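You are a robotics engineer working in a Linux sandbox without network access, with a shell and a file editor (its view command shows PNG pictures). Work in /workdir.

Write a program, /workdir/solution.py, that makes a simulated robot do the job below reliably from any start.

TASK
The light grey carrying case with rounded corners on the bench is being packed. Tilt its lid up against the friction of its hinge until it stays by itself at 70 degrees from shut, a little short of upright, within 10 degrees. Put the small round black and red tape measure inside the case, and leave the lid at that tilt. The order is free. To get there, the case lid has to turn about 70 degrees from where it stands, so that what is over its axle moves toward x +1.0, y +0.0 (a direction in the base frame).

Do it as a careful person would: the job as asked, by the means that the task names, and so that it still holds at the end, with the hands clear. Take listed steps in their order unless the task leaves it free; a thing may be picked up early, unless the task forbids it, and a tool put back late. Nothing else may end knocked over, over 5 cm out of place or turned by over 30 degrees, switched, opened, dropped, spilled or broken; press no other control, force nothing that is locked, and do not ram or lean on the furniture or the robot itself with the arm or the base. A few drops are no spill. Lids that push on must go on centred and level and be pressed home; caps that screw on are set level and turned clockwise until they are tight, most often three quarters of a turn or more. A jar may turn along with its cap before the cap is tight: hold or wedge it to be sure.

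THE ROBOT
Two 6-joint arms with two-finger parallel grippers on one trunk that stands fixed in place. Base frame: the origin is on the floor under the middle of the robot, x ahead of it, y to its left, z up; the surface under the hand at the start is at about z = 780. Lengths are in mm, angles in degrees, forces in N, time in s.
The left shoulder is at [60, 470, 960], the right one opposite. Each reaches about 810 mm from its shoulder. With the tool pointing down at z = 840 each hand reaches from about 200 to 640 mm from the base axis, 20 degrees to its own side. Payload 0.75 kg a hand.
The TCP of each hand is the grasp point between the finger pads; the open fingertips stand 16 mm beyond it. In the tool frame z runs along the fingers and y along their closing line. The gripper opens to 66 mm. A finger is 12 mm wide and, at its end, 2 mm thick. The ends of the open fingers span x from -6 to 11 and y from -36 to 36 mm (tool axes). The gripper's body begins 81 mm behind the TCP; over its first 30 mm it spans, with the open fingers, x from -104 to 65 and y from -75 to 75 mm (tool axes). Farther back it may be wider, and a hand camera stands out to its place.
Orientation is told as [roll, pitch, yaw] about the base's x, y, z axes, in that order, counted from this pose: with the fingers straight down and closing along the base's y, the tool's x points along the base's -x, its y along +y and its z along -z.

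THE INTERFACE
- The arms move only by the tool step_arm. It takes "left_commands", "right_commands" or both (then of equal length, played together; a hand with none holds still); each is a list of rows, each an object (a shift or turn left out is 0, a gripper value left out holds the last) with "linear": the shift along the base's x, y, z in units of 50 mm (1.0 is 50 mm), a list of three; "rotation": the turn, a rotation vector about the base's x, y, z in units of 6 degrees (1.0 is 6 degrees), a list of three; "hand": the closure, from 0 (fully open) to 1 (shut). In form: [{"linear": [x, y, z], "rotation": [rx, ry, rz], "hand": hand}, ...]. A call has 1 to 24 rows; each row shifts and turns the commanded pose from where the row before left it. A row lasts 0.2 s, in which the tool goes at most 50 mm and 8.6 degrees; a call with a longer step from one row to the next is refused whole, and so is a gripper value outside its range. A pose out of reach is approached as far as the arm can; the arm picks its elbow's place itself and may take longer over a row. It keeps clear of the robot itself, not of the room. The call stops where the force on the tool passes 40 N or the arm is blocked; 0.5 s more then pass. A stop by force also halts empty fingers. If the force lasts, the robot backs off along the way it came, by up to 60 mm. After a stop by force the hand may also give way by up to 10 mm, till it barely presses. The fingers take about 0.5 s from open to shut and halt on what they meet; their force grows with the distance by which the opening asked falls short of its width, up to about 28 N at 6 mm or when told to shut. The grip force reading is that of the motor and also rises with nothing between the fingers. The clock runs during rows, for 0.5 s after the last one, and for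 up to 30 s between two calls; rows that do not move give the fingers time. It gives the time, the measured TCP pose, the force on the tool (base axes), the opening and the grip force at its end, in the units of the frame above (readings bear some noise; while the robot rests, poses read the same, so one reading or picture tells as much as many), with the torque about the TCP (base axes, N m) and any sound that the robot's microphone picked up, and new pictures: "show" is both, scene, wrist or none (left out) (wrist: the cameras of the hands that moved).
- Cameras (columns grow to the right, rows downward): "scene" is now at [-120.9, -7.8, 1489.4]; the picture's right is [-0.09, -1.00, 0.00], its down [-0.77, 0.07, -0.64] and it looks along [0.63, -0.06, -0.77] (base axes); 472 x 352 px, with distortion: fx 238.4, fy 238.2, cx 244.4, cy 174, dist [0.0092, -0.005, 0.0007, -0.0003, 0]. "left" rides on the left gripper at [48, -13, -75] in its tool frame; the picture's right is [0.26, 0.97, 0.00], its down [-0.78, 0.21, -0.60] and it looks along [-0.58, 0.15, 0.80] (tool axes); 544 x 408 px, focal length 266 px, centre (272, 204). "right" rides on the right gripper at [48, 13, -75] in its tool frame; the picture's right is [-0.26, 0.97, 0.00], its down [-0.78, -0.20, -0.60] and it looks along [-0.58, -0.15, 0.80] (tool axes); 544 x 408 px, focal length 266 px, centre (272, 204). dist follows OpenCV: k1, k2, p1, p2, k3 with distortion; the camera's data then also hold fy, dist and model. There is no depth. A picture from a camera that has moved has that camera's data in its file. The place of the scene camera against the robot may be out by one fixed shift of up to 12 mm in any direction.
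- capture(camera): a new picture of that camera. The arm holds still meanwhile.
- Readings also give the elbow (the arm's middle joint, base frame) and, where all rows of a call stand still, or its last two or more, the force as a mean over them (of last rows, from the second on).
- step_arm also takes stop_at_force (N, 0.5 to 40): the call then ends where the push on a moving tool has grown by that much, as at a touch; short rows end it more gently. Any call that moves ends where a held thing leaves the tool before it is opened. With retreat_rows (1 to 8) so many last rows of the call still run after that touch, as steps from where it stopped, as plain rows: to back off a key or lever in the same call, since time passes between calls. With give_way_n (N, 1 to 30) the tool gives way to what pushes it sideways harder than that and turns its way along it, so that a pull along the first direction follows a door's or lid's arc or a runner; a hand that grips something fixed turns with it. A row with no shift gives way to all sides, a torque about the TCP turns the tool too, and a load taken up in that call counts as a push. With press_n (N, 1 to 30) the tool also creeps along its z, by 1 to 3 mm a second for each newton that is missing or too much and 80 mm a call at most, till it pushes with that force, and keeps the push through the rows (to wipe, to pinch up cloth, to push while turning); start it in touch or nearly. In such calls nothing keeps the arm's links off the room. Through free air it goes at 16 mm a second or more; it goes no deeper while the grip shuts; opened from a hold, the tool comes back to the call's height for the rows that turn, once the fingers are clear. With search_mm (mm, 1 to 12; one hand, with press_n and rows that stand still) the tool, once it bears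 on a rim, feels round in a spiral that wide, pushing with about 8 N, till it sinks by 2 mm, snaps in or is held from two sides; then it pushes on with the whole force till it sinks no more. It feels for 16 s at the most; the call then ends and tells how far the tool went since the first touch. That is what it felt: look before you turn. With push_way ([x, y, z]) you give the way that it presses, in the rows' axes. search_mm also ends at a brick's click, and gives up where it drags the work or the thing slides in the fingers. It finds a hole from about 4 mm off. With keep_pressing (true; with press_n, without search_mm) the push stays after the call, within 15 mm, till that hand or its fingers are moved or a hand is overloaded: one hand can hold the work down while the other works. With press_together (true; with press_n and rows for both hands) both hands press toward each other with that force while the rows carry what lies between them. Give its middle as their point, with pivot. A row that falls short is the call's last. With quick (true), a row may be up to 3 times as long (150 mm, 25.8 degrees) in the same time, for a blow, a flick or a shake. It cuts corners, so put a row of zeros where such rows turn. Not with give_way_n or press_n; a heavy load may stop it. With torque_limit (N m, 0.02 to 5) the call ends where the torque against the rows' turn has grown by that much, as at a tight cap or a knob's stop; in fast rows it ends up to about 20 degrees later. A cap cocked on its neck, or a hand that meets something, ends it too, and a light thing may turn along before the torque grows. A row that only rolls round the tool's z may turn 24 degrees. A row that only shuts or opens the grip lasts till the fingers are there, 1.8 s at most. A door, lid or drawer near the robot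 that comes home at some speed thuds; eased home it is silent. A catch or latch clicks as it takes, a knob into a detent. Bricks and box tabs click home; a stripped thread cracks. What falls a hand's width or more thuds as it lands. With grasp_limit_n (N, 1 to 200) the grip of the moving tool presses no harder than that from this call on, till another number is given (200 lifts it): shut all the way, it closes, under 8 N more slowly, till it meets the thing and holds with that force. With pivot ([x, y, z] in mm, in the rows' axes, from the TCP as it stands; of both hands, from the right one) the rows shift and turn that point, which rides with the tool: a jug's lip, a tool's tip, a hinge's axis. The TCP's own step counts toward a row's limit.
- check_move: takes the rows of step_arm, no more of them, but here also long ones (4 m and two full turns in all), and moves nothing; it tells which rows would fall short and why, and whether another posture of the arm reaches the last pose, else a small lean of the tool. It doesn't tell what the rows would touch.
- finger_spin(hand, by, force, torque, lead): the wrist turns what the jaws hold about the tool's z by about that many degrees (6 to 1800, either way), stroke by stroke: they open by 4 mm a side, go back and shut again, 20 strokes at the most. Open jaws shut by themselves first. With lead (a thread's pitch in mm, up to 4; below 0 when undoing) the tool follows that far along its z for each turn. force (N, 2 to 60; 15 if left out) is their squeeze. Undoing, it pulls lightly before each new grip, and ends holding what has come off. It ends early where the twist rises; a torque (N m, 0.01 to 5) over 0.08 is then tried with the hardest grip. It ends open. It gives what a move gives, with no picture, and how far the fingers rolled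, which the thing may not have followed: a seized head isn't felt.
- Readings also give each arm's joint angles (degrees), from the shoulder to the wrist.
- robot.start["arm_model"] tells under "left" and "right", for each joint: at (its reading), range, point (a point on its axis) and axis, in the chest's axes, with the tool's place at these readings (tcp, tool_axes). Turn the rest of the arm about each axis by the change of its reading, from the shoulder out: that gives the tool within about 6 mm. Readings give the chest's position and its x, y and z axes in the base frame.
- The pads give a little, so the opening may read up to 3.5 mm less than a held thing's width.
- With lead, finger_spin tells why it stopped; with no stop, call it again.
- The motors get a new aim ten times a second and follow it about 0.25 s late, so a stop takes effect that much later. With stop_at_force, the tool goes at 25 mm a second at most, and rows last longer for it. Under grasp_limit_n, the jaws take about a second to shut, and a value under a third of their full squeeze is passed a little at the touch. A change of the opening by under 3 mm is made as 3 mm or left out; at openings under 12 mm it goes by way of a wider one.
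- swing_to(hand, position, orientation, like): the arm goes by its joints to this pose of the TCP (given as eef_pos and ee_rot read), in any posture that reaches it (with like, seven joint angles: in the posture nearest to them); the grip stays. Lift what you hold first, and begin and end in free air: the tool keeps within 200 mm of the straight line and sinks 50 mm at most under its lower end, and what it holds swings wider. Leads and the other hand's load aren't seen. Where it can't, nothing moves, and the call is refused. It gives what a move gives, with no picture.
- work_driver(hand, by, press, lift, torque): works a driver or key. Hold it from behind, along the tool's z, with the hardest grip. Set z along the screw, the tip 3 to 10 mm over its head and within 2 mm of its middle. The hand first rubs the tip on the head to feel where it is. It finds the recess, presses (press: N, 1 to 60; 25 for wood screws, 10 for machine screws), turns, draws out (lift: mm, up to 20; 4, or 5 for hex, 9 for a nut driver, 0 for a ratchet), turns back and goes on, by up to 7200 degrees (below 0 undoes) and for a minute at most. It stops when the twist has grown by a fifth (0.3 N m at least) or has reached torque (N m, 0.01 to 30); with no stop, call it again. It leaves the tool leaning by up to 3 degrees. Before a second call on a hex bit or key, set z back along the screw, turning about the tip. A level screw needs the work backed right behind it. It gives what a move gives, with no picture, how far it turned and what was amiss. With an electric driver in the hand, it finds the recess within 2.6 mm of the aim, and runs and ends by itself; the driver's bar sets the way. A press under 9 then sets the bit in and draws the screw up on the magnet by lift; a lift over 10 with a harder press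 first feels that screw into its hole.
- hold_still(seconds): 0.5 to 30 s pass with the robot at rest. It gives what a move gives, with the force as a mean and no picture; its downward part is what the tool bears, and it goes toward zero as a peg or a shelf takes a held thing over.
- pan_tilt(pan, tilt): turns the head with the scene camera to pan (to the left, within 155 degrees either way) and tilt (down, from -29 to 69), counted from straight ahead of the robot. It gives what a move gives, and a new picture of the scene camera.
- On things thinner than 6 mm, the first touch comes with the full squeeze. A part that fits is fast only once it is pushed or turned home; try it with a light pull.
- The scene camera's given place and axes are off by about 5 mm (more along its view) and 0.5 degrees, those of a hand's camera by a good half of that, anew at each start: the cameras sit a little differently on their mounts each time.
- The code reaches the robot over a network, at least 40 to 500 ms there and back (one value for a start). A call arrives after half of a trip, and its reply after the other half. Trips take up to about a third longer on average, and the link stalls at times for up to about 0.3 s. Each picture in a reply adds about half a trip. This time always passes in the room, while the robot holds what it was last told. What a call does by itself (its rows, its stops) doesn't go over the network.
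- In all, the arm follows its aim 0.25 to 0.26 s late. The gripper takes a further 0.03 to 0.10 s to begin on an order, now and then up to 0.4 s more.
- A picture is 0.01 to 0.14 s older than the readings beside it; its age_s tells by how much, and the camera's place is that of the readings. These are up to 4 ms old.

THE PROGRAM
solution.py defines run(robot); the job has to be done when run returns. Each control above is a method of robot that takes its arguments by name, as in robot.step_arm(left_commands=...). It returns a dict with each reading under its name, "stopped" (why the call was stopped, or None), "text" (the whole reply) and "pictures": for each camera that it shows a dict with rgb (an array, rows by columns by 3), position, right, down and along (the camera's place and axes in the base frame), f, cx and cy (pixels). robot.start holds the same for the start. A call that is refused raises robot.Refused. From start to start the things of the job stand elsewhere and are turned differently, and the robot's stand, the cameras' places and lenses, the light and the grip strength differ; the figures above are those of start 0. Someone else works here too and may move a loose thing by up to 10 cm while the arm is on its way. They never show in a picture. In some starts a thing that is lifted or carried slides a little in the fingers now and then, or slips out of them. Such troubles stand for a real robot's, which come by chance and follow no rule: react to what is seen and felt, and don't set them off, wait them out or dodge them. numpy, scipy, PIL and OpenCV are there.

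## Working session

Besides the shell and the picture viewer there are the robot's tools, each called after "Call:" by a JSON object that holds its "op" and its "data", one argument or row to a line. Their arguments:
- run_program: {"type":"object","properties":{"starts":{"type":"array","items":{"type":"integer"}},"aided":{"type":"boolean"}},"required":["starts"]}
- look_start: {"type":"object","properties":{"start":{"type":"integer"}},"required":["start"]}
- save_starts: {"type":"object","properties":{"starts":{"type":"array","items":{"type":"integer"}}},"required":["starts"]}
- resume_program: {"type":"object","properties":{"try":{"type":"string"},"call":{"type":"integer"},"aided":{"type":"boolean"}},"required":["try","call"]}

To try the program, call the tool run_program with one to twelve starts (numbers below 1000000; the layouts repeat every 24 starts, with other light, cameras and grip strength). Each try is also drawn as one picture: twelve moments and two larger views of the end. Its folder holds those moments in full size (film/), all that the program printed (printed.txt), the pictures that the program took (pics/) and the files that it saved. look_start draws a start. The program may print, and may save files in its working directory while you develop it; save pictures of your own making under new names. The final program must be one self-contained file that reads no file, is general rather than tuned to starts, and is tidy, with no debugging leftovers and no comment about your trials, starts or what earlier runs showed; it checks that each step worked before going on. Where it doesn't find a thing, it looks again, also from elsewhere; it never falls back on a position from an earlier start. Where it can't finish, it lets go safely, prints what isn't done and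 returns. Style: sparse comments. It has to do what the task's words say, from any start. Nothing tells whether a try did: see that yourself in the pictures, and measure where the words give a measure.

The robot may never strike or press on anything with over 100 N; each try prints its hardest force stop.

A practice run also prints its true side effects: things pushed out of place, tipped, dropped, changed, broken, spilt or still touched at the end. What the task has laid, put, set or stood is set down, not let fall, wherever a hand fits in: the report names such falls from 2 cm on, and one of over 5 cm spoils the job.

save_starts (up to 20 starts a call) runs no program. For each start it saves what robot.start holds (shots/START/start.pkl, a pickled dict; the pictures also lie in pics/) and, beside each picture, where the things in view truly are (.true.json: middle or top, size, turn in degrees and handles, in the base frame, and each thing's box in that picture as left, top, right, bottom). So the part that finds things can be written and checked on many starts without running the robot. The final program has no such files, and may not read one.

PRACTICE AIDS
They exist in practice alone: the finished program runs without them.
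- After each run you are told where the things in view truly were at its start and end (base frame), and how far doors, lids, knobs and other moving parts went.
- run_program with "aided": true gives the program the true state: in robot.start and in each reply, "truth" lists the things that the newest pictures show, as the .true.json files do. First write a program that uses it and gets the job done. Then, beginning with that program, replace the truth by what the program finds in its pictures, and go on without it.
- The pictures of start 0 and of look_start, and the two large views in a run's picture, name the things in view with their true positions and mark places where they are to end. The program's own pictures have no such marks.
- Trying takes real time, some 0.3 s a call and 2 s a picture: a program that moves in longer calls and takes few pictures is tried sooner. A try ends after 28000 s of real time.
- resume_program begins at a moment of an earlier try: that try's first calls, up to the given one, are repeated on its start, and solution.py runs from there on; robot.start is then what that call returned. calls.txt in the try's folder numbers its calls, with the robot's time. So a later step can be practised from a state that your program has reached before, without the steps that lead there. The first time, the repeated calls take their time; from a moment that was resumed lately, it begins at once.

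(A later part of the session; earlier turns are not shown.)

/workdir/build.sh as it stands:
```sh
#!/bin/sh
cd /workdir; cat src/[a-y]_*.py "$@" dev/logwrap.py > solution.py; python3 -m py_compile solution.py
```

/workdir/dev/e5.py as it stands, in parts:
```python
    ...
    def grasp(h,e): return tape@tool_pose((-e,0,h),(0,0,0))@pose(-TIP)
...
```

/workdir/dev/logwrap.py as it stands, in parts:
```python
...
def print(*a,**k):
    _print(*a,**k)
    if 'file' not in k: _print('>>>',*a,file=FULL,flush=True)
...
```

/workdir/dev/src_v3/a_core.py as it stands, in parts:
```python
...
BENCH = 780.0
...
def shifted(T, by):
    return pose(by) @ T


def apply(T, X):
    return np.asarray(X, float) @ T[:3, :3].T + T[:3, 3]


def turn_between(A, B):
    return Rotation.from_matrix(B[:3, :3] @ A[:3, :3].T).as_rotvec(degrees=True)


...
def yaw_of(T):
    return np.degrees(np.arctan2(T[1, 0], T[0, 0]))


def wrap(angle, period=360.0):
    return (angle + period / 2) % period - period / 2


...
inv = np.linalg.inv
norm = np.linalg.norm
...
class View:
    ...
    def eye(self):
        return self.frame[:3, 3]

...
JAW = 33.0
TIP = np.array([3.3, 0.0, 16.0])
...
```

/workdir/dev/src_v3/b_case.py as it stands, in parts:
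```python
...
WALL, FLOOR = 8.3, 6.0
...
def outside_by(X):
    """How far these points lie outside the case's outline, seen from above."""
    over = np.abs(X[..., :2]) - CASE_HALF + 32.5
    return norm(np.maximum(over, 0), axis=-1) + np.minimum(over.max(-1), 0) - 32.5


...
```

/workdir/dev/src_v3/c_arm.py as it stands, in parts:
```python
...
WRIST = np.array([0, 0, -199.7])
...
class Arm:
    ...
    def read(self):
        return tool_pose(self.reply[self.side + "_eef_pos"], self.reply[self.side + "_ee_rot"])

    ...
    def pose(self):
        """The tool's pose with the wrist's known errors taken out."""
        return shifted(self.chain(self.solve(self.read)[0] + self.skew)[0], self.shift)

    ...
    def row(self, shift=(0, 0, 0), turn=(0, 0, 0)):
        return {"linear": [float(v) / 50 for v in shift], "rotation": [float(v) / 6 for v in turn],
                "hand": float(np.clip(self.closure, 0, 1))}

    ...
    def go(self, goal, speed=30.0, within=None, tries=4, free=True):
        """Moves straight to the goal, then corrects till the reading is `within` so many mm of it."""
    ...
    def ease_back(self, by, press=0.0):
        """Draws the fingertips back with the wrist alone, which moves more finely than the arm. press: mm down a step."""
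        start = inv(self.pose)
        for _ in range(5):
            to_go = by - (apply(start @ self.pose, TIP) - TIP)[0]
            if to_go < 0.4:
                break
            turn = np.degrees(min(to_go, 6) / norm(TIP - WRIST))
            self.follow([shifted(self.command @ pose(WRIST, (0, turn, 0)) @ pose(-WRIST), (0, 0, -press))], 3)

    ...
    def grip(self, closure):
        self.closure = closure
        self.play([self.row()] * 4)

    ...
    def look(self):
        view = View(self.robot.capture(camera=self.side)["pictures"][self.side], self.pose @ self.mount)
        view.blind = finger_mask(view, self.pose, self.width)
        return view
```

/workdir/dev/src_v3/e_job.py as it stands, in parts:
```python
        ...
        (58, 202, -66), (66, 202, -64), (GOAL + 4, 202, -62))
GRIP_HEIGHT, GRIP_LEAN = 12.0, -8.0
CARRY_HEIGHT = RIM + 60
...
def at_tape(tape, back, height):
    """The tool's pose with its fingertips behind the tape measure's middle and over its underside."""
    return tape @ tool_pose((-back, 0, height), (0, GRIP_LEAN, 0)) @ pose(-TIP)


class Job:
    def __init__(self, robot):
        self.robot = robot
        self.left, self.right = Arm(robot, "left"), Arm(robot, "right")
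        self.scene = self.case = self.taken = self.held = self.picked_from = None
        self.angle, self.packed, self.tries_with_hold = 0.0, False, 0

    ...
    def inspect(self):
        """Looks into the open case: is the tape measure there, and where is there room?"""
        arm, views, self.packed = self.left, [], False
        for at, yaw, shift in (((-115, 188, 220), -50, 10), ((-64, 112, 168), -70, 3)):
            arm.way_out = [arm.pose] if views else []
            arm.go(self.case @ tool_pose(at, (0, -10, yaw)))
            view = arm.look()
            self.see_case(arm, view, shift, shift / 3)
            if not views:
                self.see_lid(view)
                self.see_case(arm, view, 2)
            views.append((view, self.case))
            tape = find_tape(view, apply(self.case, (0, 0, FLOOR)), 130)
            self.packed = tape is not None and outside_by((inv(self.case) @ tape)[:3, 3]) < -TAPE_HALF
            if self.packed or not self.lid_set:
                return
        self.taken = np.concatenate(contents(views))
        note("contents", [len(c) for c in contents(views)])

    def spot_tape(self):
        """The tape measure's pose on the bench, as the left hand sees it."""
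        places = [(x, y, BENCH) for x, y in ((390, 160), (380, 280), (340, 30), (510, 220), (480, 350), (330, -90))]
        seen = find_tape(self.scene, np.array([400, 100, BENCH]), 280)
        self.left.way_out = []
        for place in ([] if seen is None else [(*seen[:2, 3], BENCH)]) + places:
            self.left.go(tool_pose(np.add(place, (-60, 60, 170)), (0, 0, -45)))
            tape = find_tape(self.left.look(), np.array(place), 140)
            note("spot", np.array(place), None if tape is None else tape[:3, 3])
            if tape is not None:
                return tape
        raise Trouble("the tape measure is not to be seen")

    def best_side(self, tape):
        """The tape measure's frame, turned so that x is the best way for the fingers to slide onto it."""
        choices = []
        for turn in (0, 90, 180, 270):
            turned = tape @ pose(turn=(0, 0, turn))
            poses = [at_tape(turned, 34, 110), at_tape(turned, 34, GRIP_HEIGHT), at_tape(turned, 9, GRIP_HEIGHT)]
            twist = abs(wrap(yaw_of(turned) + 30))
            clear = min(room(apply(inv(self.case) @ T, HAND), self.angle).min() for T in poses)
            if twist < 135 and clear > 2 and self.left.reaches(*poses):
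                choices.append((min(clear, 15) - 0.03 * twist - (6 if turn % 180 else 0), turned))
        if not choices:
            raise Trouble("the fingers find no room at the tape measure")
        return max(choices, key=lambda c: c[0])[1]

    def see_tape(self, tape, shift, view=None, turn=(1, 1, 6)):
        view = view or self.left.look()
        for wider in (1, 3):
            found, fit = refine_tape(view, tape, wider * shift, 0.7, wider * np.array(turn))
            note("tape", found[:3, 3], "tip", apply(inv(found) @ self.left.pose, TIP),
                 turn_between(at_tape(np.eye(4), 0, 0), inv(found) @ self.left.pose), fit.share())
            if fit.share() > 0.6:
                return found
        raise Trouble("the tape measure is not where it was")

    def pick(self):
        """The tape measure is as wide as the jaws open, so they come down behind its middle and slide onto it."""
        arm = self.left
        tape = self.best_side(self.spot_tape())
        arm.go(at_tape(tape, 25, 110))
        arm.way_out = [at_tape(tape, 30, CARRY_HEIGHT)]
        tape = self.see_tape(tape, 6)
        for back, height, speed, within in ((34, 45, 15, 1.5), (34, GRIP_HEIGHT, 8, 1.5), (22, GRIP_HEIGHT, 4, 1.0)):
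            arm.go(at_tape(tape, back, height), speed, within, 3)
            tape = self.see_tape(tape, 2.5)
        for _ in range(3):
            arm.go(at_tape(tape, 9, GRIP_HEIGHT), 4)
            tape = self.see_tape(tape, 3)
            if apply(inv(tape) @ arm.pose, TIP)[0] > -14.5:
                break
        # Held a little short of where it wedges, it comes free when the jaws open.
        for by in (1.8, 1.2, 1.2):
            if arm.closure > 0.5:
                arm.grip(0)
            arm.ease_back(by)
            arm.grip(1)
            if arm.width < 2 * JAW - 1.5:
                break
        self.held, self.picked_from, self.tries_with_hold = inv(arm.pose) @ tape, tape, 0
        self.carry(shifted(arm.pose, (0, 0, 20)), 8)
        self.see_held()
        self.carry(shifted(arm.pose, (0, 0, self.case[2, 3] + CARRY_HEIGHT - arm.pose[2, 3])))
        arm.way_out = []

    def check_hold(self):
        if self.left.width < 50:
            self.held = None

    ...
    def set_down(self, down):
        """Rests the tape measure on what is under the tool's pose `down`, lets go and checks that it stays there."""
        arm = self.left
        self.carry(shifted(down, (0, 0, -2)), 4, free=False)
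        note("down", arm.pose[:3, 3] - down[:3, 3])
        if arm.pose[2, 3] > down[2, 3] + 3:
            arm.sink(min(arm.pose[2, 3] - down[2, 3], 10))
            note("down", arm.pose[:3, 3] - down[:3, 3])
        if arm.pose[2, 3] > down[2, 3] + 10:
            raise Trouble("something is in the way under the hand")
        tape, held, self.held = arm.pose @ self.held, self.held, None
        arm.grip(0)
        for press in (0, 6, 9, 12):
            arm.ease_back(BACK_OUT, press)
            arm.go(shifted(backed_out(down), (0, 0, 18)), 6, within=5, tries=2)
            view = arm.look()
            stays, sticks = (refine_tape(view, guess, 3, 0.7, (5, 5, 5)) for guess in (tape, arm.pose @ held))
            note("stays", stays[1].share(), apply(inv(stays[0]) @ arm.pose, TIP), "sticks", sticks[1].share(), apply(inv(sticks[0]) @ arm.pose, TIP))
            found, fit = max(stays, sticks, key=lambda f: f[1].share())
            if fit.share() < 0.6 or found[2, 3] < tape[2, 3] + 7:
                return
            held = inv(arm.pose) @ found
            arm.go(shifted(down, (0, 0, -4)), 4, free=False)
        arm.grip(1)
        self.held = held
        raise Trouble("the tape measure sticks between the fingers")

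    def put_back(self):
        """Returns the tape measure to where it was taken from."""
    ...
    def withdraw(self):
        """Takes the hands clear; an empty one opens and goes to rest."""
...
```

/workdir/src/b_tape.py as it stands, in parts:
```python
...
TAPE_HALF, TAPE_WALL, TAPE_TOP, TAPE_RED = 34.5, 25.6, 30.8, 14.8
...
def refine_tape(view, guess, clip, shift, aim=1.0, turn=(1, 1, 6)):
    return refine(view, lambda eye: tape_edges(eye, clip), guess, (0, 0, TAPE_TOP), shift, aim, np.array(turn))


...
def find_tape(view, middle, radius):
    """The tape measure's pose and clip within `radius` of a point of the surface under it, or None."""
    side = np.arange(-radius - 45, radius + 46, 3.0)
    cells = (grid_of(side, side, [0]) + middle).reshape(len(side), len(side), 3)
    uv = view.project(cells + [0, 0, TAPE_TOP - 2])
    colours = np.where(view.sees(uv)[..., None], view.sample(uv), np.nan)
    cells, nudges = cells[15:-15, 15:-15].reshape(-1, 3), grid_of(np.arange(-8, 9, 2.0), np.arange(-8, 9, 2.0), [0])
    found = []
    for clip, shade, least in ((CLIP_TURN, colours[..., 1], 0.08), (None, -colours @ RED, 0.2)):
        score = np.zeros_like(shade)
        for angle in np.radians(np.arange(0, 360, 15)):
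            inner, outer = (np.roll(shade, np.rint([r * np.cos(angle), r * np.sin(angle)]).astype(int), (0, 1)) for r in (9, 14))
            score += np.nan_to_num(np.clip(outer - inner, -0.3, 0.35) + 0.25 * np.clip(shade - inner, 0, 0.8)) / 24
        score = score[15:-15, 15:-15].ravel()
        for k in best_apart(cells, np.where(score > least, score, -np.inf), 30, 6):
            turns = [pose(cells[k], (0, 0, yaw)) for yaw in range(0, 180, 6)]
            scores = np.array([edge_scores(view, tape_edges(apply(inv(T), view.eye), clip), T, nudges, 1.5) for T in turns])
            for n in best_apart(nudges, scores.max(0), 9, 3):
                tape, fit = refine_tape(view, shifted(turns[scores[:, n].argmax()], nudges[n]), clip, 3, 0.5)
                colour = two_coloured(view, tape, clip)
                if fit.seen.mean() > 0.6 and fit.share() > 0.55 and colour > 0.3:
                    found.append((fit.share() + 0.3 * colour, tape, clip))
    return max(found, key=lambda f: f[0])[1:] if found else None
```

View /workdir/dev/m0.png

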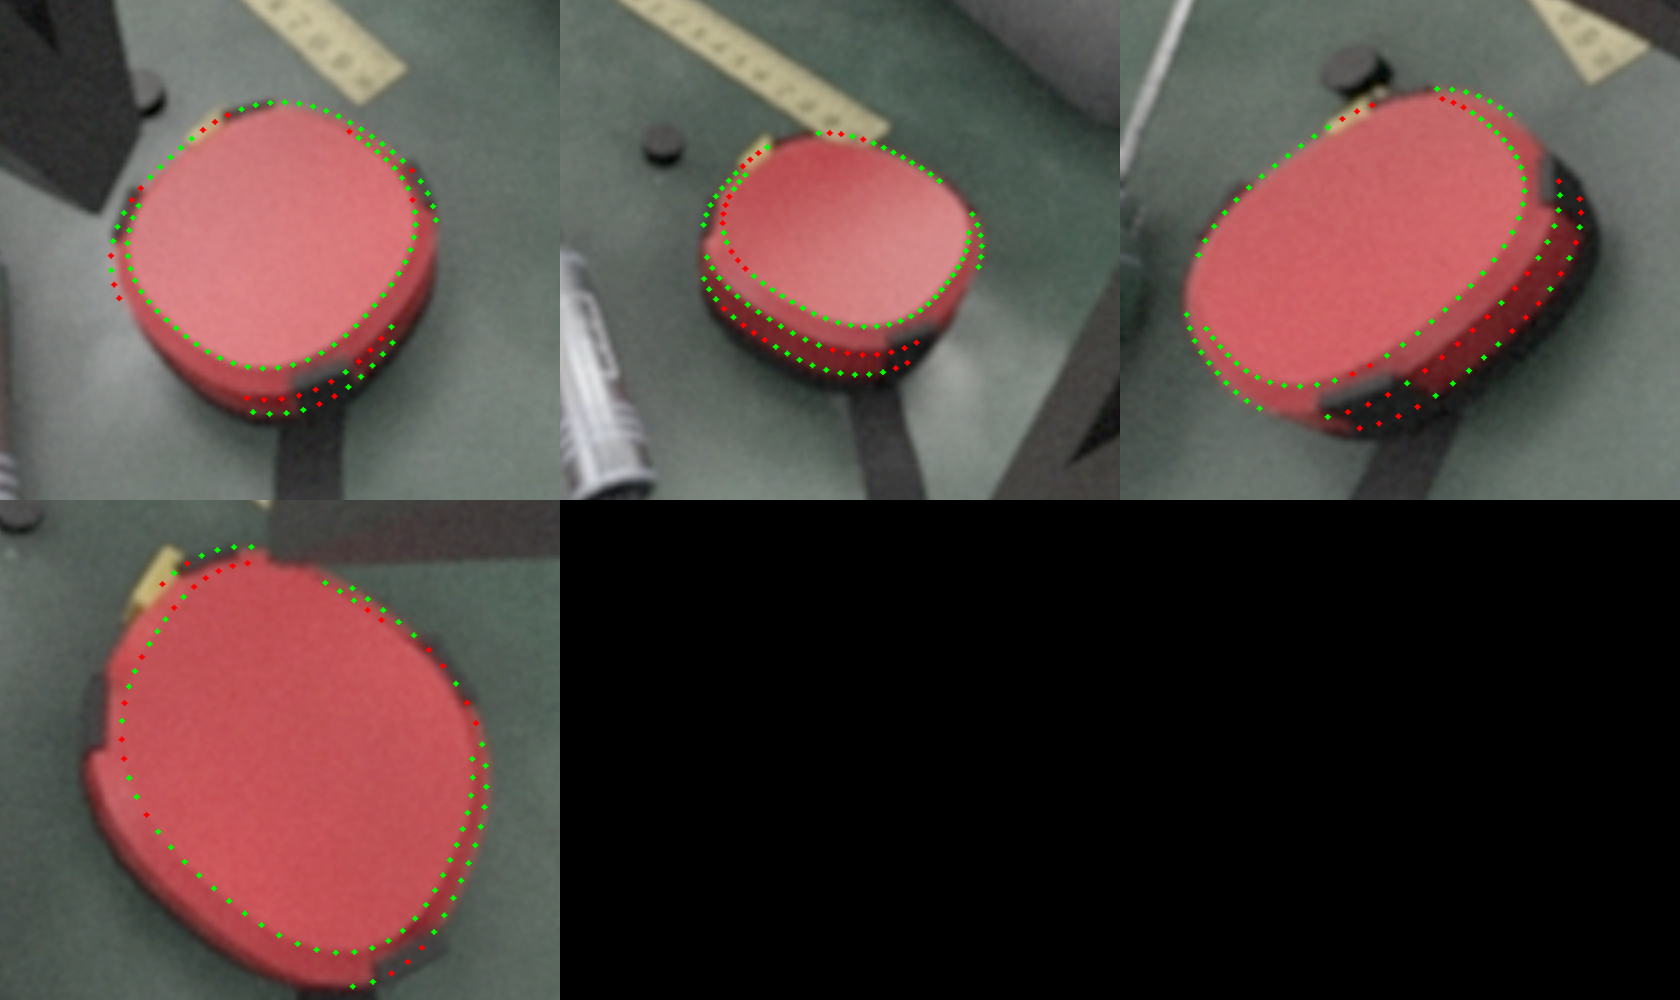

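```bash
cd /workdir; python3 - <<'E'
p='src/e_job.py';s=open(p).read()
def rep(a,b):
    global s
    assert s.count(a)==1,(a,s.count(a))
    s=s.replace(a,b)
rep("GRIP_HEIGHT, GRIP_LEAN = 12.0, -8.0","GRIP_HEIGHT, GRIP_LEAN, GRIP_WIDTH = 12.0, -8.0, 64.25")
rep("self.scene = self.case = self.taken = self.held = self.picked_from = None","self.scene = self.case = self.taken = self.clip = self.held = self.picked_from = None")
rep("""            tape = find_tape(view, apply(self.case, (0, 0, FLOOR)), 130)
            self.packed = tape is not None and outside_by((inv(self.case) @ tape)[:3, 3]) < -TAPE_HALF
""","""            tape, _ = find_tape(view, apply(self.case, (0, 0, FLOOR)), 130)
            self.packed = tape is not None and outside_by((inv(self.case) @ tape)[:3, 3]) < -TAPE_HALF
""")
rep("seen = find_tape(self.scene, np.array([400, 100, BENCH]), 280)","seen, _ = find_tape(self.scene, np.array([400, 100, BENCH]), 280)")
rep("tape = find_tape(self.left.look(), np.array(place), 140)","tape, self.clip = find_tape(self.left.look(), np.array(place), 140)")
rep("""(6 if turn % 180 else 0), turned))""","""(6 if turn % 180 else 0), turn))""")
rep("""        return max(choices, key=lambda c: c[0])[1]
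""","""        turn = max(choices)[1]
        if self.clip is not None:
            self.clip -= turn
        return tape @ pose(turn=(0, 0, turn))
""")
rep("refine_tape(view, tape, wider * shift,","refine_tape(view, tape, self.clip, wider * shift,")
rep("refine_tape(view, guess, 3, 0.7, (5, 5, 5))","refine_tape(view, guess, self.clip, 3, 0.7, (5, 5, 5))")
rep("""        # Held a little short of where it wedges, it comes free when the jaws open.
        for by in (1.8, 1.2, 1.2):
            if arm.closure > 0.5:
                arm.grip(0)
            arm.ease_back(by)
            arm.grip(1)
            if arm.width < 2 * JAW - 1.5:
                break
""","""        self.grasp()
""")
rep("""    def check_hold(self):""","""    def grasp(self):
        \"\"\"Grips just short of where it wedges: any deeper, it sticks in the open jaws; shallower, it may squeeze out.\"\"\"
        arm = self.left
        arm.ease_back(1.2)
        arm.grip(1)
        for _ in range(4):
            if abs(arm.width - GRIP_WIDTH) < 0.5 or arm.width < 50:
                break
            by = np.clip(1.6 * (arm.width - GRIP_WIDTH), -4, 2)
            arm.grip(0)
            arm.ease_back(by)
            arm.grip(1)

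    def check_hold(self):""")
open(p,'w').write(s)
p='src/b_tape.py';s=open(p).read()
rep("[1:] if found else None","[1:] if found else (None, None)")
rep("""    \"\"\"The tape measure's pose and clip within `radius` of a point of the surface under it, or None.\"\"\"""","""    \"\"\"The tape measure's pose (None if unseen) and clip, within `radius` of a point of the surface under it.\"\"\"""")
open(p,'w').write(s)
p='src/c_arm.py';s=open(p).read()
rep("""            if to_go < 0.4:
                break
            turn = np.degrees(min(to_go, 6) / norm(TIP - WRIST))""","""            if to_go * np.sign(by) < 0.45:
                break
            turn = np.degrees(np.clip(to_go, -6, 6) / norm(TIP - WRIST))""")
open(p,'w').write(s)
E
cat > dev/x2.py <<'E'
REPLAY=('/workdir/runs/018_start20/log.pkl',57)
E
./build.sh; python3 - <<'E'
import re
print(open('/workdir/runs/018_start20/calls.txt').read()[:0])
E
sed -n '55,60p' runs/018_start20/calls.txt | cut -c1-200
```

```text
55 115.3 s step_arm
56 118.1 s step_arm
57 121.0 s step_arm
58 122.2 s pan_tilt
59 134.2 s step_arm
60 134.4 s capture
```

```bash
cd /workdir; cat > dev/fresh.py <<'E'
import pickle as _p
_init=Job.__init__
def _new(self,robot):
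    now=robot.r.start
    robot.start=_p.load(open('/workdir/runs/%s/log.pkl'%FRESH,'rb'))[0][1]
    _init(self,robot)
    for arm in (self.left,self.right):
        arm.reply=now;arm.command=arm.read;arm.closure=1-arm.width/(2*JAW)
Job.__init__=_new
E
echo "FRESH='018_start20'" > dev/x2.py; ./build.sh dev/x2.py dev/fresh.py
```

```text
(no output)
```

Call:
{"op": "resume_program", "data": {
  "try": "018_start20",
  "call": 57,
  "aided": true
}}

```text
start 20: the program ran to its end; ended at 610 s after 172 calls; force stops 0; side effects: tape measure tipped; tape measure was dropped, not set down; tape measure was let fall 7 cm into its place; picture: runs/019_start20/film.png
truly, at the start (base frame, mm): case lid middle [492.0, -40.0, 894.0], turned to -0.0 degrees (shut 0.0, open 105.0); tape measure middle [343.0, 195.0, 795.0], turned 17.0 degrees; regulator lead middle [370.0, 458.0, 782.0]; receiver module middle [370.0, 418.0, 784.0], turned 120.0 degrees; receiver lead middle [364.0, 352.0, 782.0]; voltage regulator middle [447.0, 426.0, 784.0], turned 160.0 degrees; antistatic bag middle [460.0, 547.0, 788.0], turned 180.0 degrees; three-way socket wrench middle [439.0, 366.0, 788.0], turned 112.0 degrees; antistatic bag middle [431.0, 590.0, 786.0], turned 180.0 degrees; silver hex driver middle [462.0, 285.0, 790.0], turned -14.0 degrees
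truly, at the end (base frame, mm): case lid middle [597.0, -39.0, 982.0], turned to 71.0 degrees (shut 0.0, open 105.0); tape measure middle [494.0, 184.0, 815.0], turned 16.0 degrees; grey carrying case top [498.0, -38.0, 786.0], turned -1.0 degrees; receiver module middle [370.0, 418.0, 784.0], turned 120.0 degrees; receiver lead middle [364.0, 352.0, 782.0]; regulator lead middle [370.0, 458.0, 782.0]; three-way socket wrench middle [439.0, 366.0, 788.0], turned 112.0 degrees; silver hex driver middle [462.0, 285.0, 790.0], turned -14.0 degrees; voltage regulator middle [447.0, 426.0, 784.0], turned 160.0 degrees; battery strap middle [340.0, 248.0, 781.0], its own corners [[384.0, 233.0, 782.0], [305.0, 278.0, 781.0], [296.0, 265.0, 779.0], [375.0, 220.0, 781.0]], 100% lying open; antistatic bag middle [460.0, 547.0, 788.0], turned 180.0 degrees; antistatic bag middle [431.0, 590.0, 786.0], turned 180.0 degrees
truly, parts that move: case lid turns from 0 (shut) to 105 (open) degrees: -0 at the start, -0 to 71 on the way, 71 at the end
Trouble: the left arm: stopped in row 3 (left hand): the held thing left the tool; the commanded pose is now the measured one
Trouble: the fingers find no room at the tape measure
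Trouble: the tape measure is not to be seen
Trouble: the tape measure is not to be seen
Trouble: the tape measure is not where it was
Trouble: the tape measure is not to be seen
Trouble: the tape measure is not where it was
Trouble: the tape measure is not where it was
Trouble: the tape measure is not to be seen
Not done: the tape measure was not seen in the case.
```

```bash
cd /workdir; cat runs/019_start20/full.txt | sed 's/\[.stop.*//; s/None//g; s/ q \[.*\]//' | cut -c1-150 | grep -v "survey\|case\|lid" | sed -n '1,60p'
```

```text
[0]    TRUE tape measure [408.0, 220.0, 796.0] -158.0 179 
[2]     t 134.5 l [395.5, 160.0, 1004.5] [-0.2, -9.0, -51.4] F [-9.9, 10.6, -2.2] w 66.1 0.0  
[4]     t 140.0 l [431.7, 77.0, 944.9] [-2.2, -8.8, -72.9] F [-16.0, 15.6, -4.0] w 66.1 0.1  
[5] contents [330, 2]
[6]     t 146.3 l [365.0, 287.6, 955.2] [-1.6, 0.8, -46.2] F [11.8, -8.3, -0.9] w 66.1 0.0  
[7] spot [422.2 230.7 780. ] [404.9 223.7 781. ]
[8]     t 151.9 l [382.0, 218.6, 904.0] [1.9, -5.5, 16.6] F [-9.3, 9.1, 1.0] w 66.1 0.1  
[9] tape [406.3 225.6 780. ] tip [-28.5   3.8 107.2] [ 0.2 -0.6 -4.1] 0.78
[10]     t 154.3 l [377.5, 214.5, 842.3] [2.1, -5.1, 20.8] F [1.6, -2.0, 6.6] w 66.1 0.0  
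[11] tape [407.3 226.1 780.3] tip [-35.    0.2  45.1] [ 0.1  0.3 -0.2] 0.8
[12]     t 156.8 l [377.6, 216.4, 809.2] [2.3, -5.5, 21.3] F [2.9, -1.4, 6.4] w 66.1 0.1  
[13] tape [407.3 226.1 780.3] tip [-34.2   0.3  12. ] [ 0.2 -0.   1.5] 0.82
[14]     t 159.0 l [389.9, 220.1, 809.0] [1.7, -5.2, 20.4] F [-10.7, 7.8, 3.1] w 66.1 0.0  
[15] tape [407.1 226.2 780.2] tip [-21.2  -0.3  12. ] [-0.2 -0.   0.1] 0.82
[16]     t 161.2 l [400.3, 223.6, 808.6] [1.9, -5.2, 20.3] F [-12.4, 8.4, 2.3] w 66.1 0.0  
[16]    TRUE tape measure [411.0, 220.0, 796.0] -160.0 179 
[17] tape [410.3 227.  780.3] tip [-13.3  -0.3  11.6] [-0.1  0.   0.8] 0.82
[18]     t 162.7 l [400.5, 223.7, 808.6] [1.8, -5.2, 20.3] F [-6.9, 3.2, 1.4] w 66.1 0.0  
[19]     t 163.8 l [399.3, 223.3, 808.6] [1.9, -4.7, 20.3] F [-10.4, 7.5, 0.8] w 66.1 0.1  
[20]     t 165.8 l [399.6, 223.1, 808.7] [1.9, -4.6, 20.3] F [-8.1, 5.9, 2.2] w 64.8 32.6  
[21]     t 168.1 l [400.4, 223.4, 808.9] [2.0, -4.9, 20.3] F [-1.0, 1.1, -0.5] w 66.1 0.1  
[21]    TRUE tape measure [411.0, 220.0, 796.0] -160.0 180 
[22]     t 169.2 l [400.2, 222.8, 808.9] [1.7, -4.6, 20.3] F [-5.0, 3.7, 2.5] w 66.1 0.1  
[22]    TRUE tape measure [412.0, 220.0, 796.0] -160.0 179 
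[23]     t 171.0 l [400.3, 222.8, 808.8] [1.7, -4.6, 20.4] F [-2.3, 1.4, 3.1] w 64.4 33.1  
[23]    TRUE tape measure [412.0, 220.0, 796.0] -161.0 179 
[24]     t 172.7 l [400.4, 223.7, 825.3] [2.0, -4.6, 20.1] F [-0.1, 0.7, -10.4] w 64.4 32.8  
[24]    TRUE tape measure [412.0, 221.0, 813.0] -161.0 179 
[25] tape [416.2 229.4 793.6] tip [-18.6   0.7  16. ] [-0.6  4.  -1.1] 0.7
[26]     t 175.4 l [400.5, 223.6, 926.9] [1.8, -4.6, 19.4] F [0.8, -0.2, -11.3] w 64.4 33.0  
[26]    TRUE tape measure [413.0, 223.0, 915.0] -161.0 179 
[27]     t 180.9 l [383.7, 159.8, 922.0] [-3.2, -10.5, -2.1] F [1.6, -1.2, 4.5] w 62.3 33.0  
[27]    TRUE tape measure [400.0, 151.0, 913.0] 172.0 173 
[28]    TRUE tape measure [400.0, 151.0, 912.0] 172.0 173 
[28] tape [401.2 156.7 895.5] tip [-15.2  -0.4  14.5] [-3.2  7.3  1.2] 0.75
[29]     t 183.5 l [404.5, 115.9, 919.3] [-2.9, -10.2, -2.0] F [0.3, -0.7, 0.4] w 0.0 26.1 stopped in row 3 (left hand): the held thing left the tool;
[29]    TRUE tape measure [492.0, 183.0, 815.0] 16.0 90 
>>> Trouble: the left arm: stopped in row 3 (left hand): the held thing left the tool; the commanded pose is now the measured one
[30]     t 185.2 l [385.1, 158.2, 935.1] [-4.1, -11.1, -1.8] F [12.0, -12.9, -0.6] w 0.0 25.7  
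[30]    TRUE tape measure [494.0, 184.0, 815.0] 16.0 90 
[31]     t 188.0 l [385.0, 158.3, 935.1] [-4.1, -11.1, -1.8] F [-0.5, -1.2, 0.7] w 66.1 0.1  
[32]     t 191.3 l [301.3, 394.7, 1159.2] [-3.2, 1.1, -17.7] F [1.4, -2.2, -7.7] w 66.1 0.1  
[34]     t 204.3 l [386.9, 152.8, 1001.3] [-3.7, -7.5, -52.9] F [-10.2, 10.6, -4.3] w 66.1 0.1  
[36]     t 209.6 l [435.8, 77.6, 945.4] [-3.0, -8.5, -72.6] F [-16.2, 17.1, -4.2] w 66.1 0.0  
[37] contents [206, 3]
[38]     t 216.7 l [400.3, 438.6, 958.4] [-2.5, -0.2, -46.6] F [13.9, -2.3, -1.9] w 66.1 0.0  
[39] spot [458.2 385.1 780. ] 
[40]     t 221.7 l [328.0, 224.0, 947.1] [-1.7, 2.4, -45.9] F [-9.6, 9.5, -3.5] w 66.1 0.1  
[41] spot [390. 160. 780.] 
[42]     t 225.8 l [322.6, 338.1, 958.8] [-1.8, 0.5, -46.3] F [12.1, -7.6, -1.1] w 66.1 0.0  
[43] spot [380. 280. 780.] [454.4 150.4 779.3]
>>> Trouble: the fingers find no room at the tape measure
[44]     t 230.3 l [307.9, 395.0, 1146.0] [-1.5, 2.3, -16.5] F [-9.7, 1.9, -11.2] w 66.1 0.2  
[46]     t 243.1 l [394.5, 158.4, 1000.4] [-1.9, -6.9, -52.9] F [-11.0, 11.1, -3.5] w 66.1 0.0  
[48]     t 248.2 l [434.5, 78.3, 943.5] [-2.4, -8.4, -73.0] F [-16.0, 15.3, -4.6] w 66.1 0.0  
[49] contents [240, 1]
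[50]     t 255.3 l [396.4, 439.4, 958.6] [-2.3, -0.5, -46.8] F [14.3, -1.3, -0.8] w 66.1 0.1  
[51] spot [457.8 385.2 780. ] 
[52]     t 259.9 l [330.4, 221.9, 946.6] [-1.6, 1.9, -46.1] F [-9.2, 10.4, -3.1] w 66.1 0.1  
[53] spot [390. 160. 780.] 
```

View /workdir/runs/019_start20/film.png

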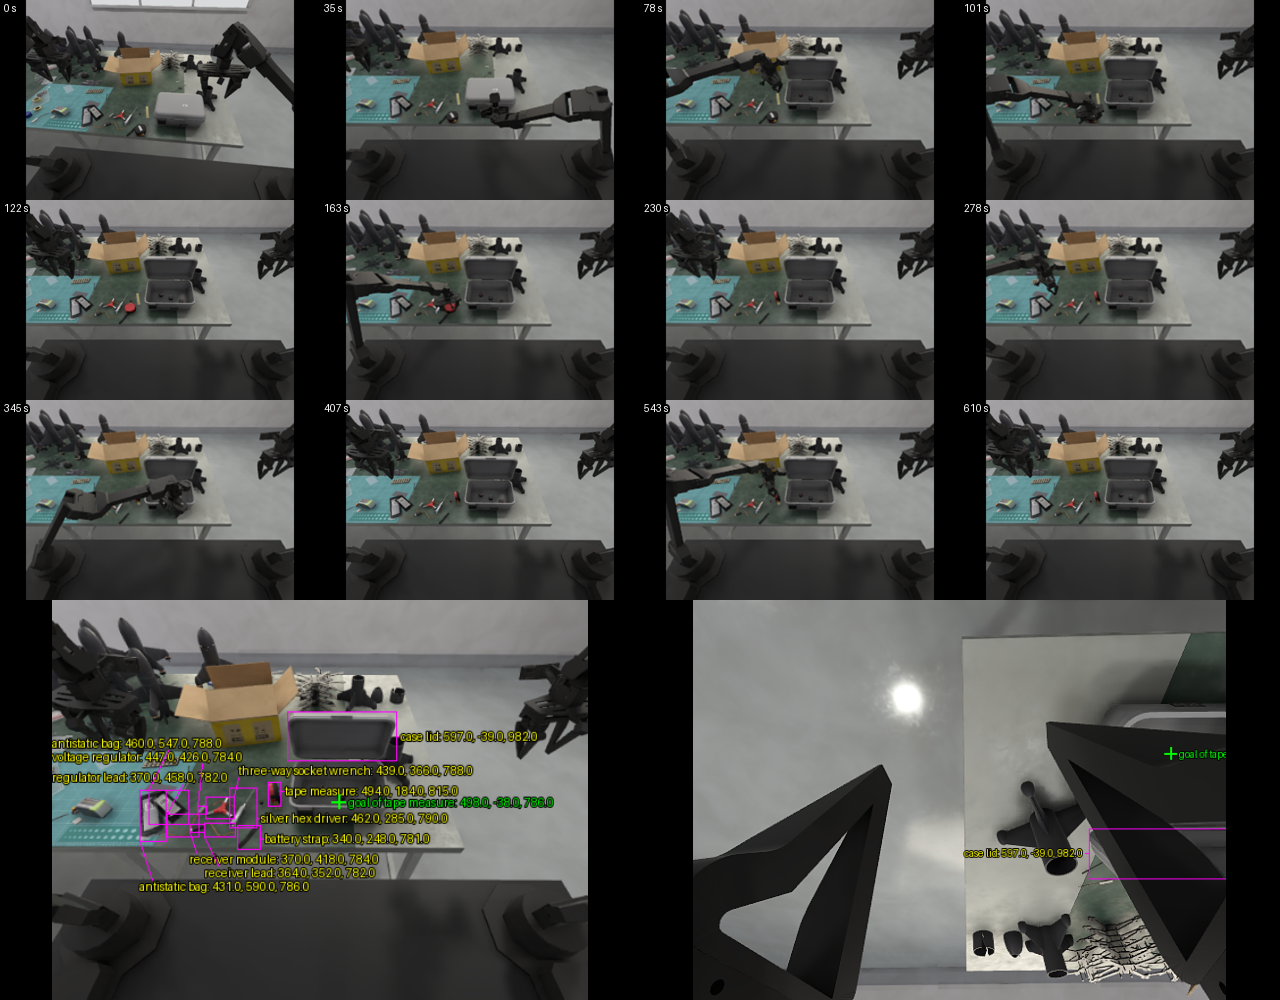

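```bash
cd /workdir; cat > dev/x3.py <<'E'
REPLAY=('/workdir/runs/018_start20/log.pkl',47)
LIMIT=10
def grasp(self):
    arm=self.left
    arm.ease_back(1.2)
    arm.closure=1
    arm.reply=self.robot.step_arm(left_commands=[arm.row()]*8,grasp_limit_n=LIMIT)
    base=arm.pose
    out=[]
    try:
        arm.go(shifted(base,(0,0,20)),8)
        for k in range(24):
            arm.go(shifted(base,(0,0,60 if k%2==0 else 30)),10)
            out.append((arm.reply['time'],arm.width,arm.reply['left_grip_force']))
    finally:
        print(out)
        arm.look()
        raise SystemExit
Job.grasp=grasp
E
./build.sh dev/x3.py; python3 -c "
import json
for t in json.load(open('/workdir/shots/20/pics/000_scene.true.json'))['things']:
    if 'tape' in t['name']: print(t)"
```

```text
{'name': 'tape measure', 'centre': [343.0, 195.0, 795.0], 'size': [68.0, 66.0, 31.0], 'yaw': 17.0, 'tilt': 0, 'foot_top_z': [780.0, 811.0], 'box': [191, 218, 212, 240]}
```

Call:
{"op": "resume_program", "data": {
  "try": "018_start20",
  "call": 47,
  "aided": true
}}

```text
start 20: the program ran to its end; ended at 142 s after 6 calls; force stops 0; side effects: tape measure is still touched; picture: runs/020_start20/film.png
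truly, at the start (base frame, mm): case lid middle [492.0, -40.0, 894.0], turned to -0.0 degrees (shut 0.0, open 105.0); tape measure middle [343.0, 195.0, 795.0], turned 17.0 degrees; regulator lead middle [370.0, 458.0, 782.0]; receiver module middle [370.0, 418.0, 784.0], turned 120.0 degrees; receiver lead middle [364.0, 352.0, 782.0]; voltage regulator middle [447.0, 426.0, 784.0], turned 160.0 degrees; antistatic bag middle [460.0, 547.0, 788.0], turned 180.0 degrees; three-way socket wrench middle [439.0, 366.0, 788.0], turned 112.0 degrees; antistatic bag middle [431.0, 590.0, 786.0], turned 180.0 degrees; silver hex driver middle [462.0, 285.0, 790.0], turned -14.0 degrees
truly, at the end (base frame, mm): case lid middle [597.0, -39.0, 982.0], turned to 71.0 degrees (shut 0.0, open 105.0); tape measure middle [357.0, 198.0, 796.0], turned 16.0 degrees; grey carrying case top [498.0, -38.0, 786.0], turned -1.0 degrees; battery strap middle [340.0, 248.0, 781.0], its own corners [[385.0, 235.0, 782.0], [304.0, 276.0, 781.0], [295.0, 263.0, 779.0], [377.0, 223.0, 780.0]], 100% lying open; silver hex driver middle [462.0, 285.0, 790.0], turned -14.0 degrees; rubber bung middle [479.0, 232.0, 784.0], turned -180.0 degrees; receiver lead middle [364.0, 352.0, 782.0]; short ruler middle [503.0, 184.0, 781.0], turned -166.0 degrees; three-way socket wrench middle [439.0, 366.0, 788.0], turned 112.0 degrees; servo lead middle [473.0, 353.0, 782.0]; receiver module middle [370.0, 418.0, 784.0], turned 120.0 degrees; brushless motor middle [528.0, 22.0, 803.0], turned 95.0 degrees; voltage regulator middle [447.0, 426.0, 784.0], turned 160.0 degrees; regulator lead middle [370.0, 458.0, 782.0]; grey carrying case middle [488.0, -37.0, 824.0], turned -1.0 degrees; brushless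 motor middle [498.0, -48.0, 803.0], turned 55.0 degrees
truly, parts that move: case lid turns from 0 (shut) to 105 (open) degrees: -0 at the start, -0 to 71 on the way, 71 at the end
[]
```

```bash
cd /workdir; tail -12 runs/020_start20/full.txt | sed 's/\[.stop.*//; s/None//g; s/ q \[.*\]//' | cut -c1-200; cat runs/020_start20/calls.txt | tail -8
```

```text
[46]    TRUE tape measure [346.0, 196.0, 795.0] 16.0 0 
[47] tape [346.3 202.5 779.2] tip [-14.1   0.3  11.4] [-0.   0.  -1.1] 0.82
[48]     t 134.5 l [336.3, 201.6, 806.2] [1.6, -5.6, 15.2] F [-6.3, 6.5, 0.6] w 66.1 0.0  
[48]    TRUE tape measure [348.0, 196.0, 795.0] 16.0 0 
[49]     t 135.7 l [336.4, 201.6, 806.2] [1.6, -5.6, 15.2] F [-4.1, 5.7, 1.4] w 66.1 0.1  
[50]     t 136.8 l [333.1, 199.8, 805.6] [1.4, -4.6, 15.3] F [-3.0, 3.9, 1.6] w 66.1 0.1  
[51]     t 139.5 l [333.2, 199.9, 805.5] [1.4, -4.6, 15.3] F [-3.6, 2.4, 3.5] w 61.6 9.2  
[51]    TRUE tape measure [348.0, 195.0, 795.0] 16.0 0 
[52]     t 141.6 l [332.6, 199.7, 823.6] [1.3, -4.5, 15.4] F [-0.9, 0.5, 0.5] w 55.4 5.9 stopped in row 5 (left hand): the held thing left the tool; the commanded pose is now the measured one 
[52]    TRUE tape measure [353.0, 198.0, 796.0] 18.0 1 
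>>> []
[53]    TRUE tape measure [355.0, 198.0, 796.0] 18.0 1 
46 103.7 s step_arm
47 103.9 s capture
48 134.5 s step_arm
49 135.7 s step_arm
50 136.8 s step_arm
51 139.5 s step_arm
52 141.6 s step_arm
53 141.8 s capture
```

```bash
cd /workdir; cat > dev/x3.py <<'E'
REPLAY=('/workdir/runs/018_start20/log.pkl',47)
LIMIT=14
def grasp(self):
    arm=self.left
    arm.closure=1
    arm.reply=self.robot.step_arm(left_commands=[arm.row()]*8,grasp_limit_n=LIMIT)
    base=arm.pose
    try:
        arm.go(shifted(base,(0,0,20)),8)
        for k in range(24):
            arm.go(shifted(base,(0,0,70 if k%2==0 else 30)),10)
    finally:
        raise SystemExit
Job.grasp=grasp
E
./build.sh dev/x3.py; cat > dev/w.sh <<'E'
#!/bin/sh
# width history of a run from call $2 on
awk -v n=$2 '{k=substr($1,2,length($1)-2)+0; if(k>=n) print}' runs/$1/full.txt | sed 's/\[.stop.*//; s/None//g; s/ q \[.*\]//; s/ F \[[^]]*\]//' | grep -v "survey\|case\|lid" | cut -c1-${3:-110}
E
chmod +x dev/w.sh
```

```text
(no output)
```

Call:
{"op": "resume_program", "data": {
  "try": "018_start20",
  "call": 47,
  "aided": true
}}

```text
start 20: the program ran to its end; ended at 140 s after 3 calls; force stops 0; side effects: none; picture: runs/021_start20/film.png
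truly, at the start (base frame, mm): case lid middle [492.0, -40.0, 894.0], turned to -0.0 degrees (shut 0.0, open 105.0); tape measure middle [343.0, 195.0, 795.0], turned 17.0 degrees; regulator lead middle [370.0, 458.0, 782.0]; receiver module middle [370.0, 418.0, 784.0], turned 120.0 degrees; receiver lead middle [364.0, 352.0, 782.0]; voltage regulator middle [447.0, 426.0, 784.0], turned 160.0 degrees; antistatic bag middle [460.0, 547.0, 788.0], turned 180.0 degrees; three-way socket wrench middle [439.0, 366.0, 788.0], turned 112.0 degrees; antistatic bag middle [431.0, 590.0, 786.0], turned 180.0 degrees; silver hex driver middle [462.0, 285.0, 790.0], turned -14.0 degrees
truly, at the end (base frame, mm): case lid middle [597.0, -39.0, 982.0], turned to 71.0 degrees (shut 0.0, open 105.0); tape measure middle [342.0, 195.0, 795.0], turned 17.0 degrees; grey carrying case top [498.0, -38.0, 786.0], turned -1.0 degrees; battery strap middle [340.0, 249.0, 781.0], its own corners [[384.0, 233.0, 782.0], [305.0, 278.0, 781.0], [296.0, 265.0, 779.0], [375.0, 221.0, 781.0]], 100% lying open; silver hex driver middle [462.0, 285.0, 790.0], turned -14.0 degrees; rubber bung middle [479.0, 232.0, 784.0], turned -180.0 degrees; receiver lead middle [364.0, 352.0, 782.0]; short ruler middle [503.0, 184.0, 781.0], turned -166.0 degrees; three-way socket wrench middle [439.0, 366.0, 788.0], turned 112.0 degrees; servo lead middle [473.0, 353.0, 782.0]; receiver module middle [370.0, 418.0, 784.0], turned 120.0 degrees; brushless motor middle [528.0, 22.0, 803.0], turned 95.0 degrees; voltage regulator middle [447.0, 426.0, 784.0], turned 160.0 degrees; grey carrying case middle [488.0, -37.0, 824.0], turned -1.0 degrees; regulator lead middle [370.0, 458.0, 782.0]; brushless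 motor middle [498.0, -48.0, 803.0], turned 55.0 degrees
truly, parts that move: case lid turns from 0 (shut) to 105 (open) degrees: -0 at the start, -0 to 71 on the way, 71 at the end
```

```bash
cd /workdir; dev/w.sh 021_start20 48 | awk '/TRUE/{printf "   %s %s %s %s %s\n",$5,$6,$7,$8,$9; next}{printf "%s t=%s z=%s w=%s %s %s\n",$1,$3,$7,$12,$13,$14}' | paste - - | head -40
```

```text
[48] t=136.2 z=806.3] w=65.5 11.6 	   [348.0, 195.0, 795.0] 16.0 0
[49] t=138.1 z=825.0] w=59.0 12.1 	   [354.0, 198.0, 807.0] 17.0 22
[50] t=140.3 z=858.8] w=25.4 0.1 stopped	   [342.0, 195.0, 795.0] 17.0 0
```

```bash
cd /workdir; cat > dev/x4.py <<'E'
FRESH='018_start20'
def put_in(self):
    self.put_back()
    self.withdraw()
    raise SystemExit
Job.put_in=put_in
E
./build.sh dev/x4.py dev/fresh.py
```

```text
(no output)
```

Call:
{"op": "resume_program", "data": {
  "try": "018_start20",
  "call": 57,
  "aided": true
}}

```text
start 20: the program ran to its end; ended at 195 s after 36 calls; force stops 0; side effects: tape measure tipped; picture: runs/022_start20/film.png
truly, at the start (base frame, mm): case lid middle [492.0, -40.0, 894.0], turned to -0.0 degrees (shut 0.0, open 105.0); tape measure middle [343.0, 195.0, 795.0], turned 17.0 degrees; regulator lead middle [370.0, 458.0, 782.0]; receiver module middle [370.0, 418.0, 784.0], turned 120.0 degrees; receiver lead middle [364.0, 352.0, 782.0]; voltage regulator middle [447.0, 426.0, 784.0], turned 160.0 degrees; antistatic bag middle [460.0, 547.0, 788.0], turned 180.0 degrees; three-way socket wrench middle [439.0, 366.0, 788.0], turned 112.0 degrees; antistatic bag middle [431.0, 590.0, 786.0], turned 180.0 degrees; silver hex driver middle [462.0, 285.0, 790.0], turned -14.0 degrees
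truly, at the end (base frame, mm): case lid middle [597.0, -39.0, 982.0], turned to 71.0 degrees (shut 0.0, open 105.0); tape measure middle [416.0, 223.0, 796.0], turned -147.0 degrees; grey carrying case top [498.0, -38.0, 786.0], turned -1.0 degrees; receiver module middle [370.0, 418.0, 784.0], turned 120.0 degrees; receiver lead middle [364.0, 352.0, 782.0]; regulator lead middle [370.0, 458.0, 782.0]; three-way socket wrench middle [439.0, 366.0, 788.0], turned 112.0 degrees; silver hex driver middle [462.0, 285.0, 790.0], turned -14.0 degrees; voltage regulator middle [447.0, 426.0, 784.0], turned 160.0 degrees; battery strap middle [340.0, 248.0, 781.0], its own corners [[384.0, 232.0, 780.0], [306.0, 278.0, 781.0], [296.0, 265.0, 779.0], [375.0, 220.0, 781.0]], 100% lying open; servo lead middle [473.0, 353.0, 782.0]; antistatic bag middle [460.0, 547.0, 788.0], turned 180.0 degrees; antistatic bag middle [431.0, 590.0, 786.0], turned 180.0 degrees; rubber bung middle [479.0, 232.0, 784.0], turned -180.0 degrees
truly, parts that move: case lid turns from 0 (shut) to 105 (open) degrees: -0 at the start, -0 to 71 on the way, 71 at the end
```

```bash
cd /workdir; dev/w.sh 022_start20 16 130
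```

```text
[16]     t 160.9 l [399.9, 224.5, 808.3] [1.9, -5.3, 20.3] w 66.1 0.0  
[16]    TRUE tape measure [411.0, 221.0, 796.0] -157.0 179 
[17] tape [409.7 227.8 780.6] tip [-13.2   0.   11. ] [ 0.1 -0.2 -0.6] 0.78
[18]     t 162.6 l [400.0, 224.6, 808.4] [1.8, -4.8, 20.2] w 66.1 0.0  
[19]     t 163.7 l [400.1, 224.6, 808.4] [1.9, -4.8, 20.2] w 66.1 0.1  
[20]     t 164.8 l [399.0, 223.7, 808.1] [1.9, -4.4, 20.2] w 66.1 0.2  
[21]     t 166.5 l [398.6, 223.7, 808.2] [1.9, -4.0, 20.1] w 63.4 33.0  
[21]    TRUE tape measure [411.0, 221.0, 796.0] -157.0 180 
[22]     t 168.4 l [398.7, 223.5, 808.1] [1.8, -4.1, 20.2] w 66.1 0.1  
[22]    TRUE tape measure [411.0, 221.0, 796.0] -157.0 179 
[23]     t 169.5 l [399.8, 224.9, 808.1] [2.0, -4.5, 20.1] w 66.1 0.0  
[24]     t 171.3 l [399.9, 224.8, 808.1] [2.0, -4.5, 20.2] w 64.3 33.6  
[24]    TRUE tape measure [411.0, 222.0, 796.0] -157.0 179 
[25]     t 173.0 l [399.2, 226.4, 826.2] [2.5, -4.2, 19.7] w 64.3 32.4  
[25]    TRUE tape measure [411.0, 224.0, 814.0] -158.0 179 
[26] tape [410.2 230.7 798.3] tip [-14.5   0.3  11.2] [ 0.1  1.  -1.3] 0.76
[27]     t 175.9 l [399.0, 224.4, 924.4] [2.4, -3.8, 19.1] w 61.6 33.2  
[27]    TRUE tape measure [415.0, 224.0, 912.0] -152.0 178 
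[28]     t 177.1 l [399.1, 222.5, 931.2] [1.6, -4.9, 20.7] w 61.6 32.8  
[28]    TRUE tape measure [415.0, 223.0, 920.0] -151.0 179 
[29]     t 180.6 l [398.6, 224.5, 824.5] [1.8, -5.2, 21.3] w 60.1 32.6  
[29]    TRUE tape measure [416.0, 224.0, 812.0] -147.0 178 
[30]     t 182.6 l [398.9, 223.3, 809.0] [1.5, -5.1, 20.9] w 60.1 32.8  
[30]    TRUE tape measure [416.0, 222.0, 796.0] -147.0 179 
[30] down [ 0.4 -0.7  0.4]
[31]     t 185.1 l [399.1, 223.4, 809.1] [1.6, -5.3, 20.9] w 66.1 0.1  
[31]    TRUE tape measure [416.0, 223.0, 796.0] -147.0 179 
[32]     t 186.5 l [394.0, 222.0, 807.3] [1.6, -3.8, 20.9] w 66.1 0.0  
[33]     t 188.7 l [393.1, 222.1, 829.6] [1.5, -5.0, 20.9] w 66.1 0.1  
[34] stays 0.77 [-25.5   5.4  32.7] sticks 0.49 [-8.7 -2.6 13.4]
[35]     t 191.6 l [391.8, 220.2, 932.5] [1.7, -4.9, 20.3] w 66.1 0.2  
[36]     t 194.5 l [301.5, 396.0, 1156.6] [-2.2, 0.5, -18.1] w 66.1 0.1  
```

```bash
cd /workdir; cat > dev/x5.py <<'E'
REPLAY=('/workdir/runs/018_start20/log.pkl',37)
def pick(self):
    arm=self.left
    tape=self.spot_tape()
    tape=tape@pose(turn=(0,0,0 if abs(wrap(yaw_of(tape)))<90 else 180))
    arm.go(at_tape(tape,25,110));tape=self.see_tape(tape,6)
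    for turn,h in ((0,12),(-20,12),(-45,12),(-70,12),(-90,12),(-110,12),(-135,12),(-90,20),(-90,5)):
        R=pose(turn=(0,0,turn))
        arm.go(at_tape(tape@R,34,50),15,2);tape=self.see_tape(tape,4)
        arm.go(at_tape(tape@R,34,h),8,1.5,3);tape=self.see_tape(tape,3)
        arm.go(at_tape(tape@R,22,h),4,1,3);tape=self.see_tape(tape,3)
        for _ in range(2):
            arm.go(at_tape(tape@R,7,h),4);tape=self.see_tape(tape,3)
        a=apply(inv(tape@R)@arm.pose,TIP)
        arm.grip(1);w=arm.width;arm.grip(0)
        print(turn,h,a,turn_between(at_tape(np.eye(4),0,0),inv(tape)@arm.pose),w)
        arm.go(at_tape(tape@R,34,h),6);arm.go(at_tape(tape@R,34,50),10);tape=self.see_tape(tape,5)
    raise SystemExit
Job.pick=pick
E
./build.sh dev/x5.py
```

```text
(no output)
```

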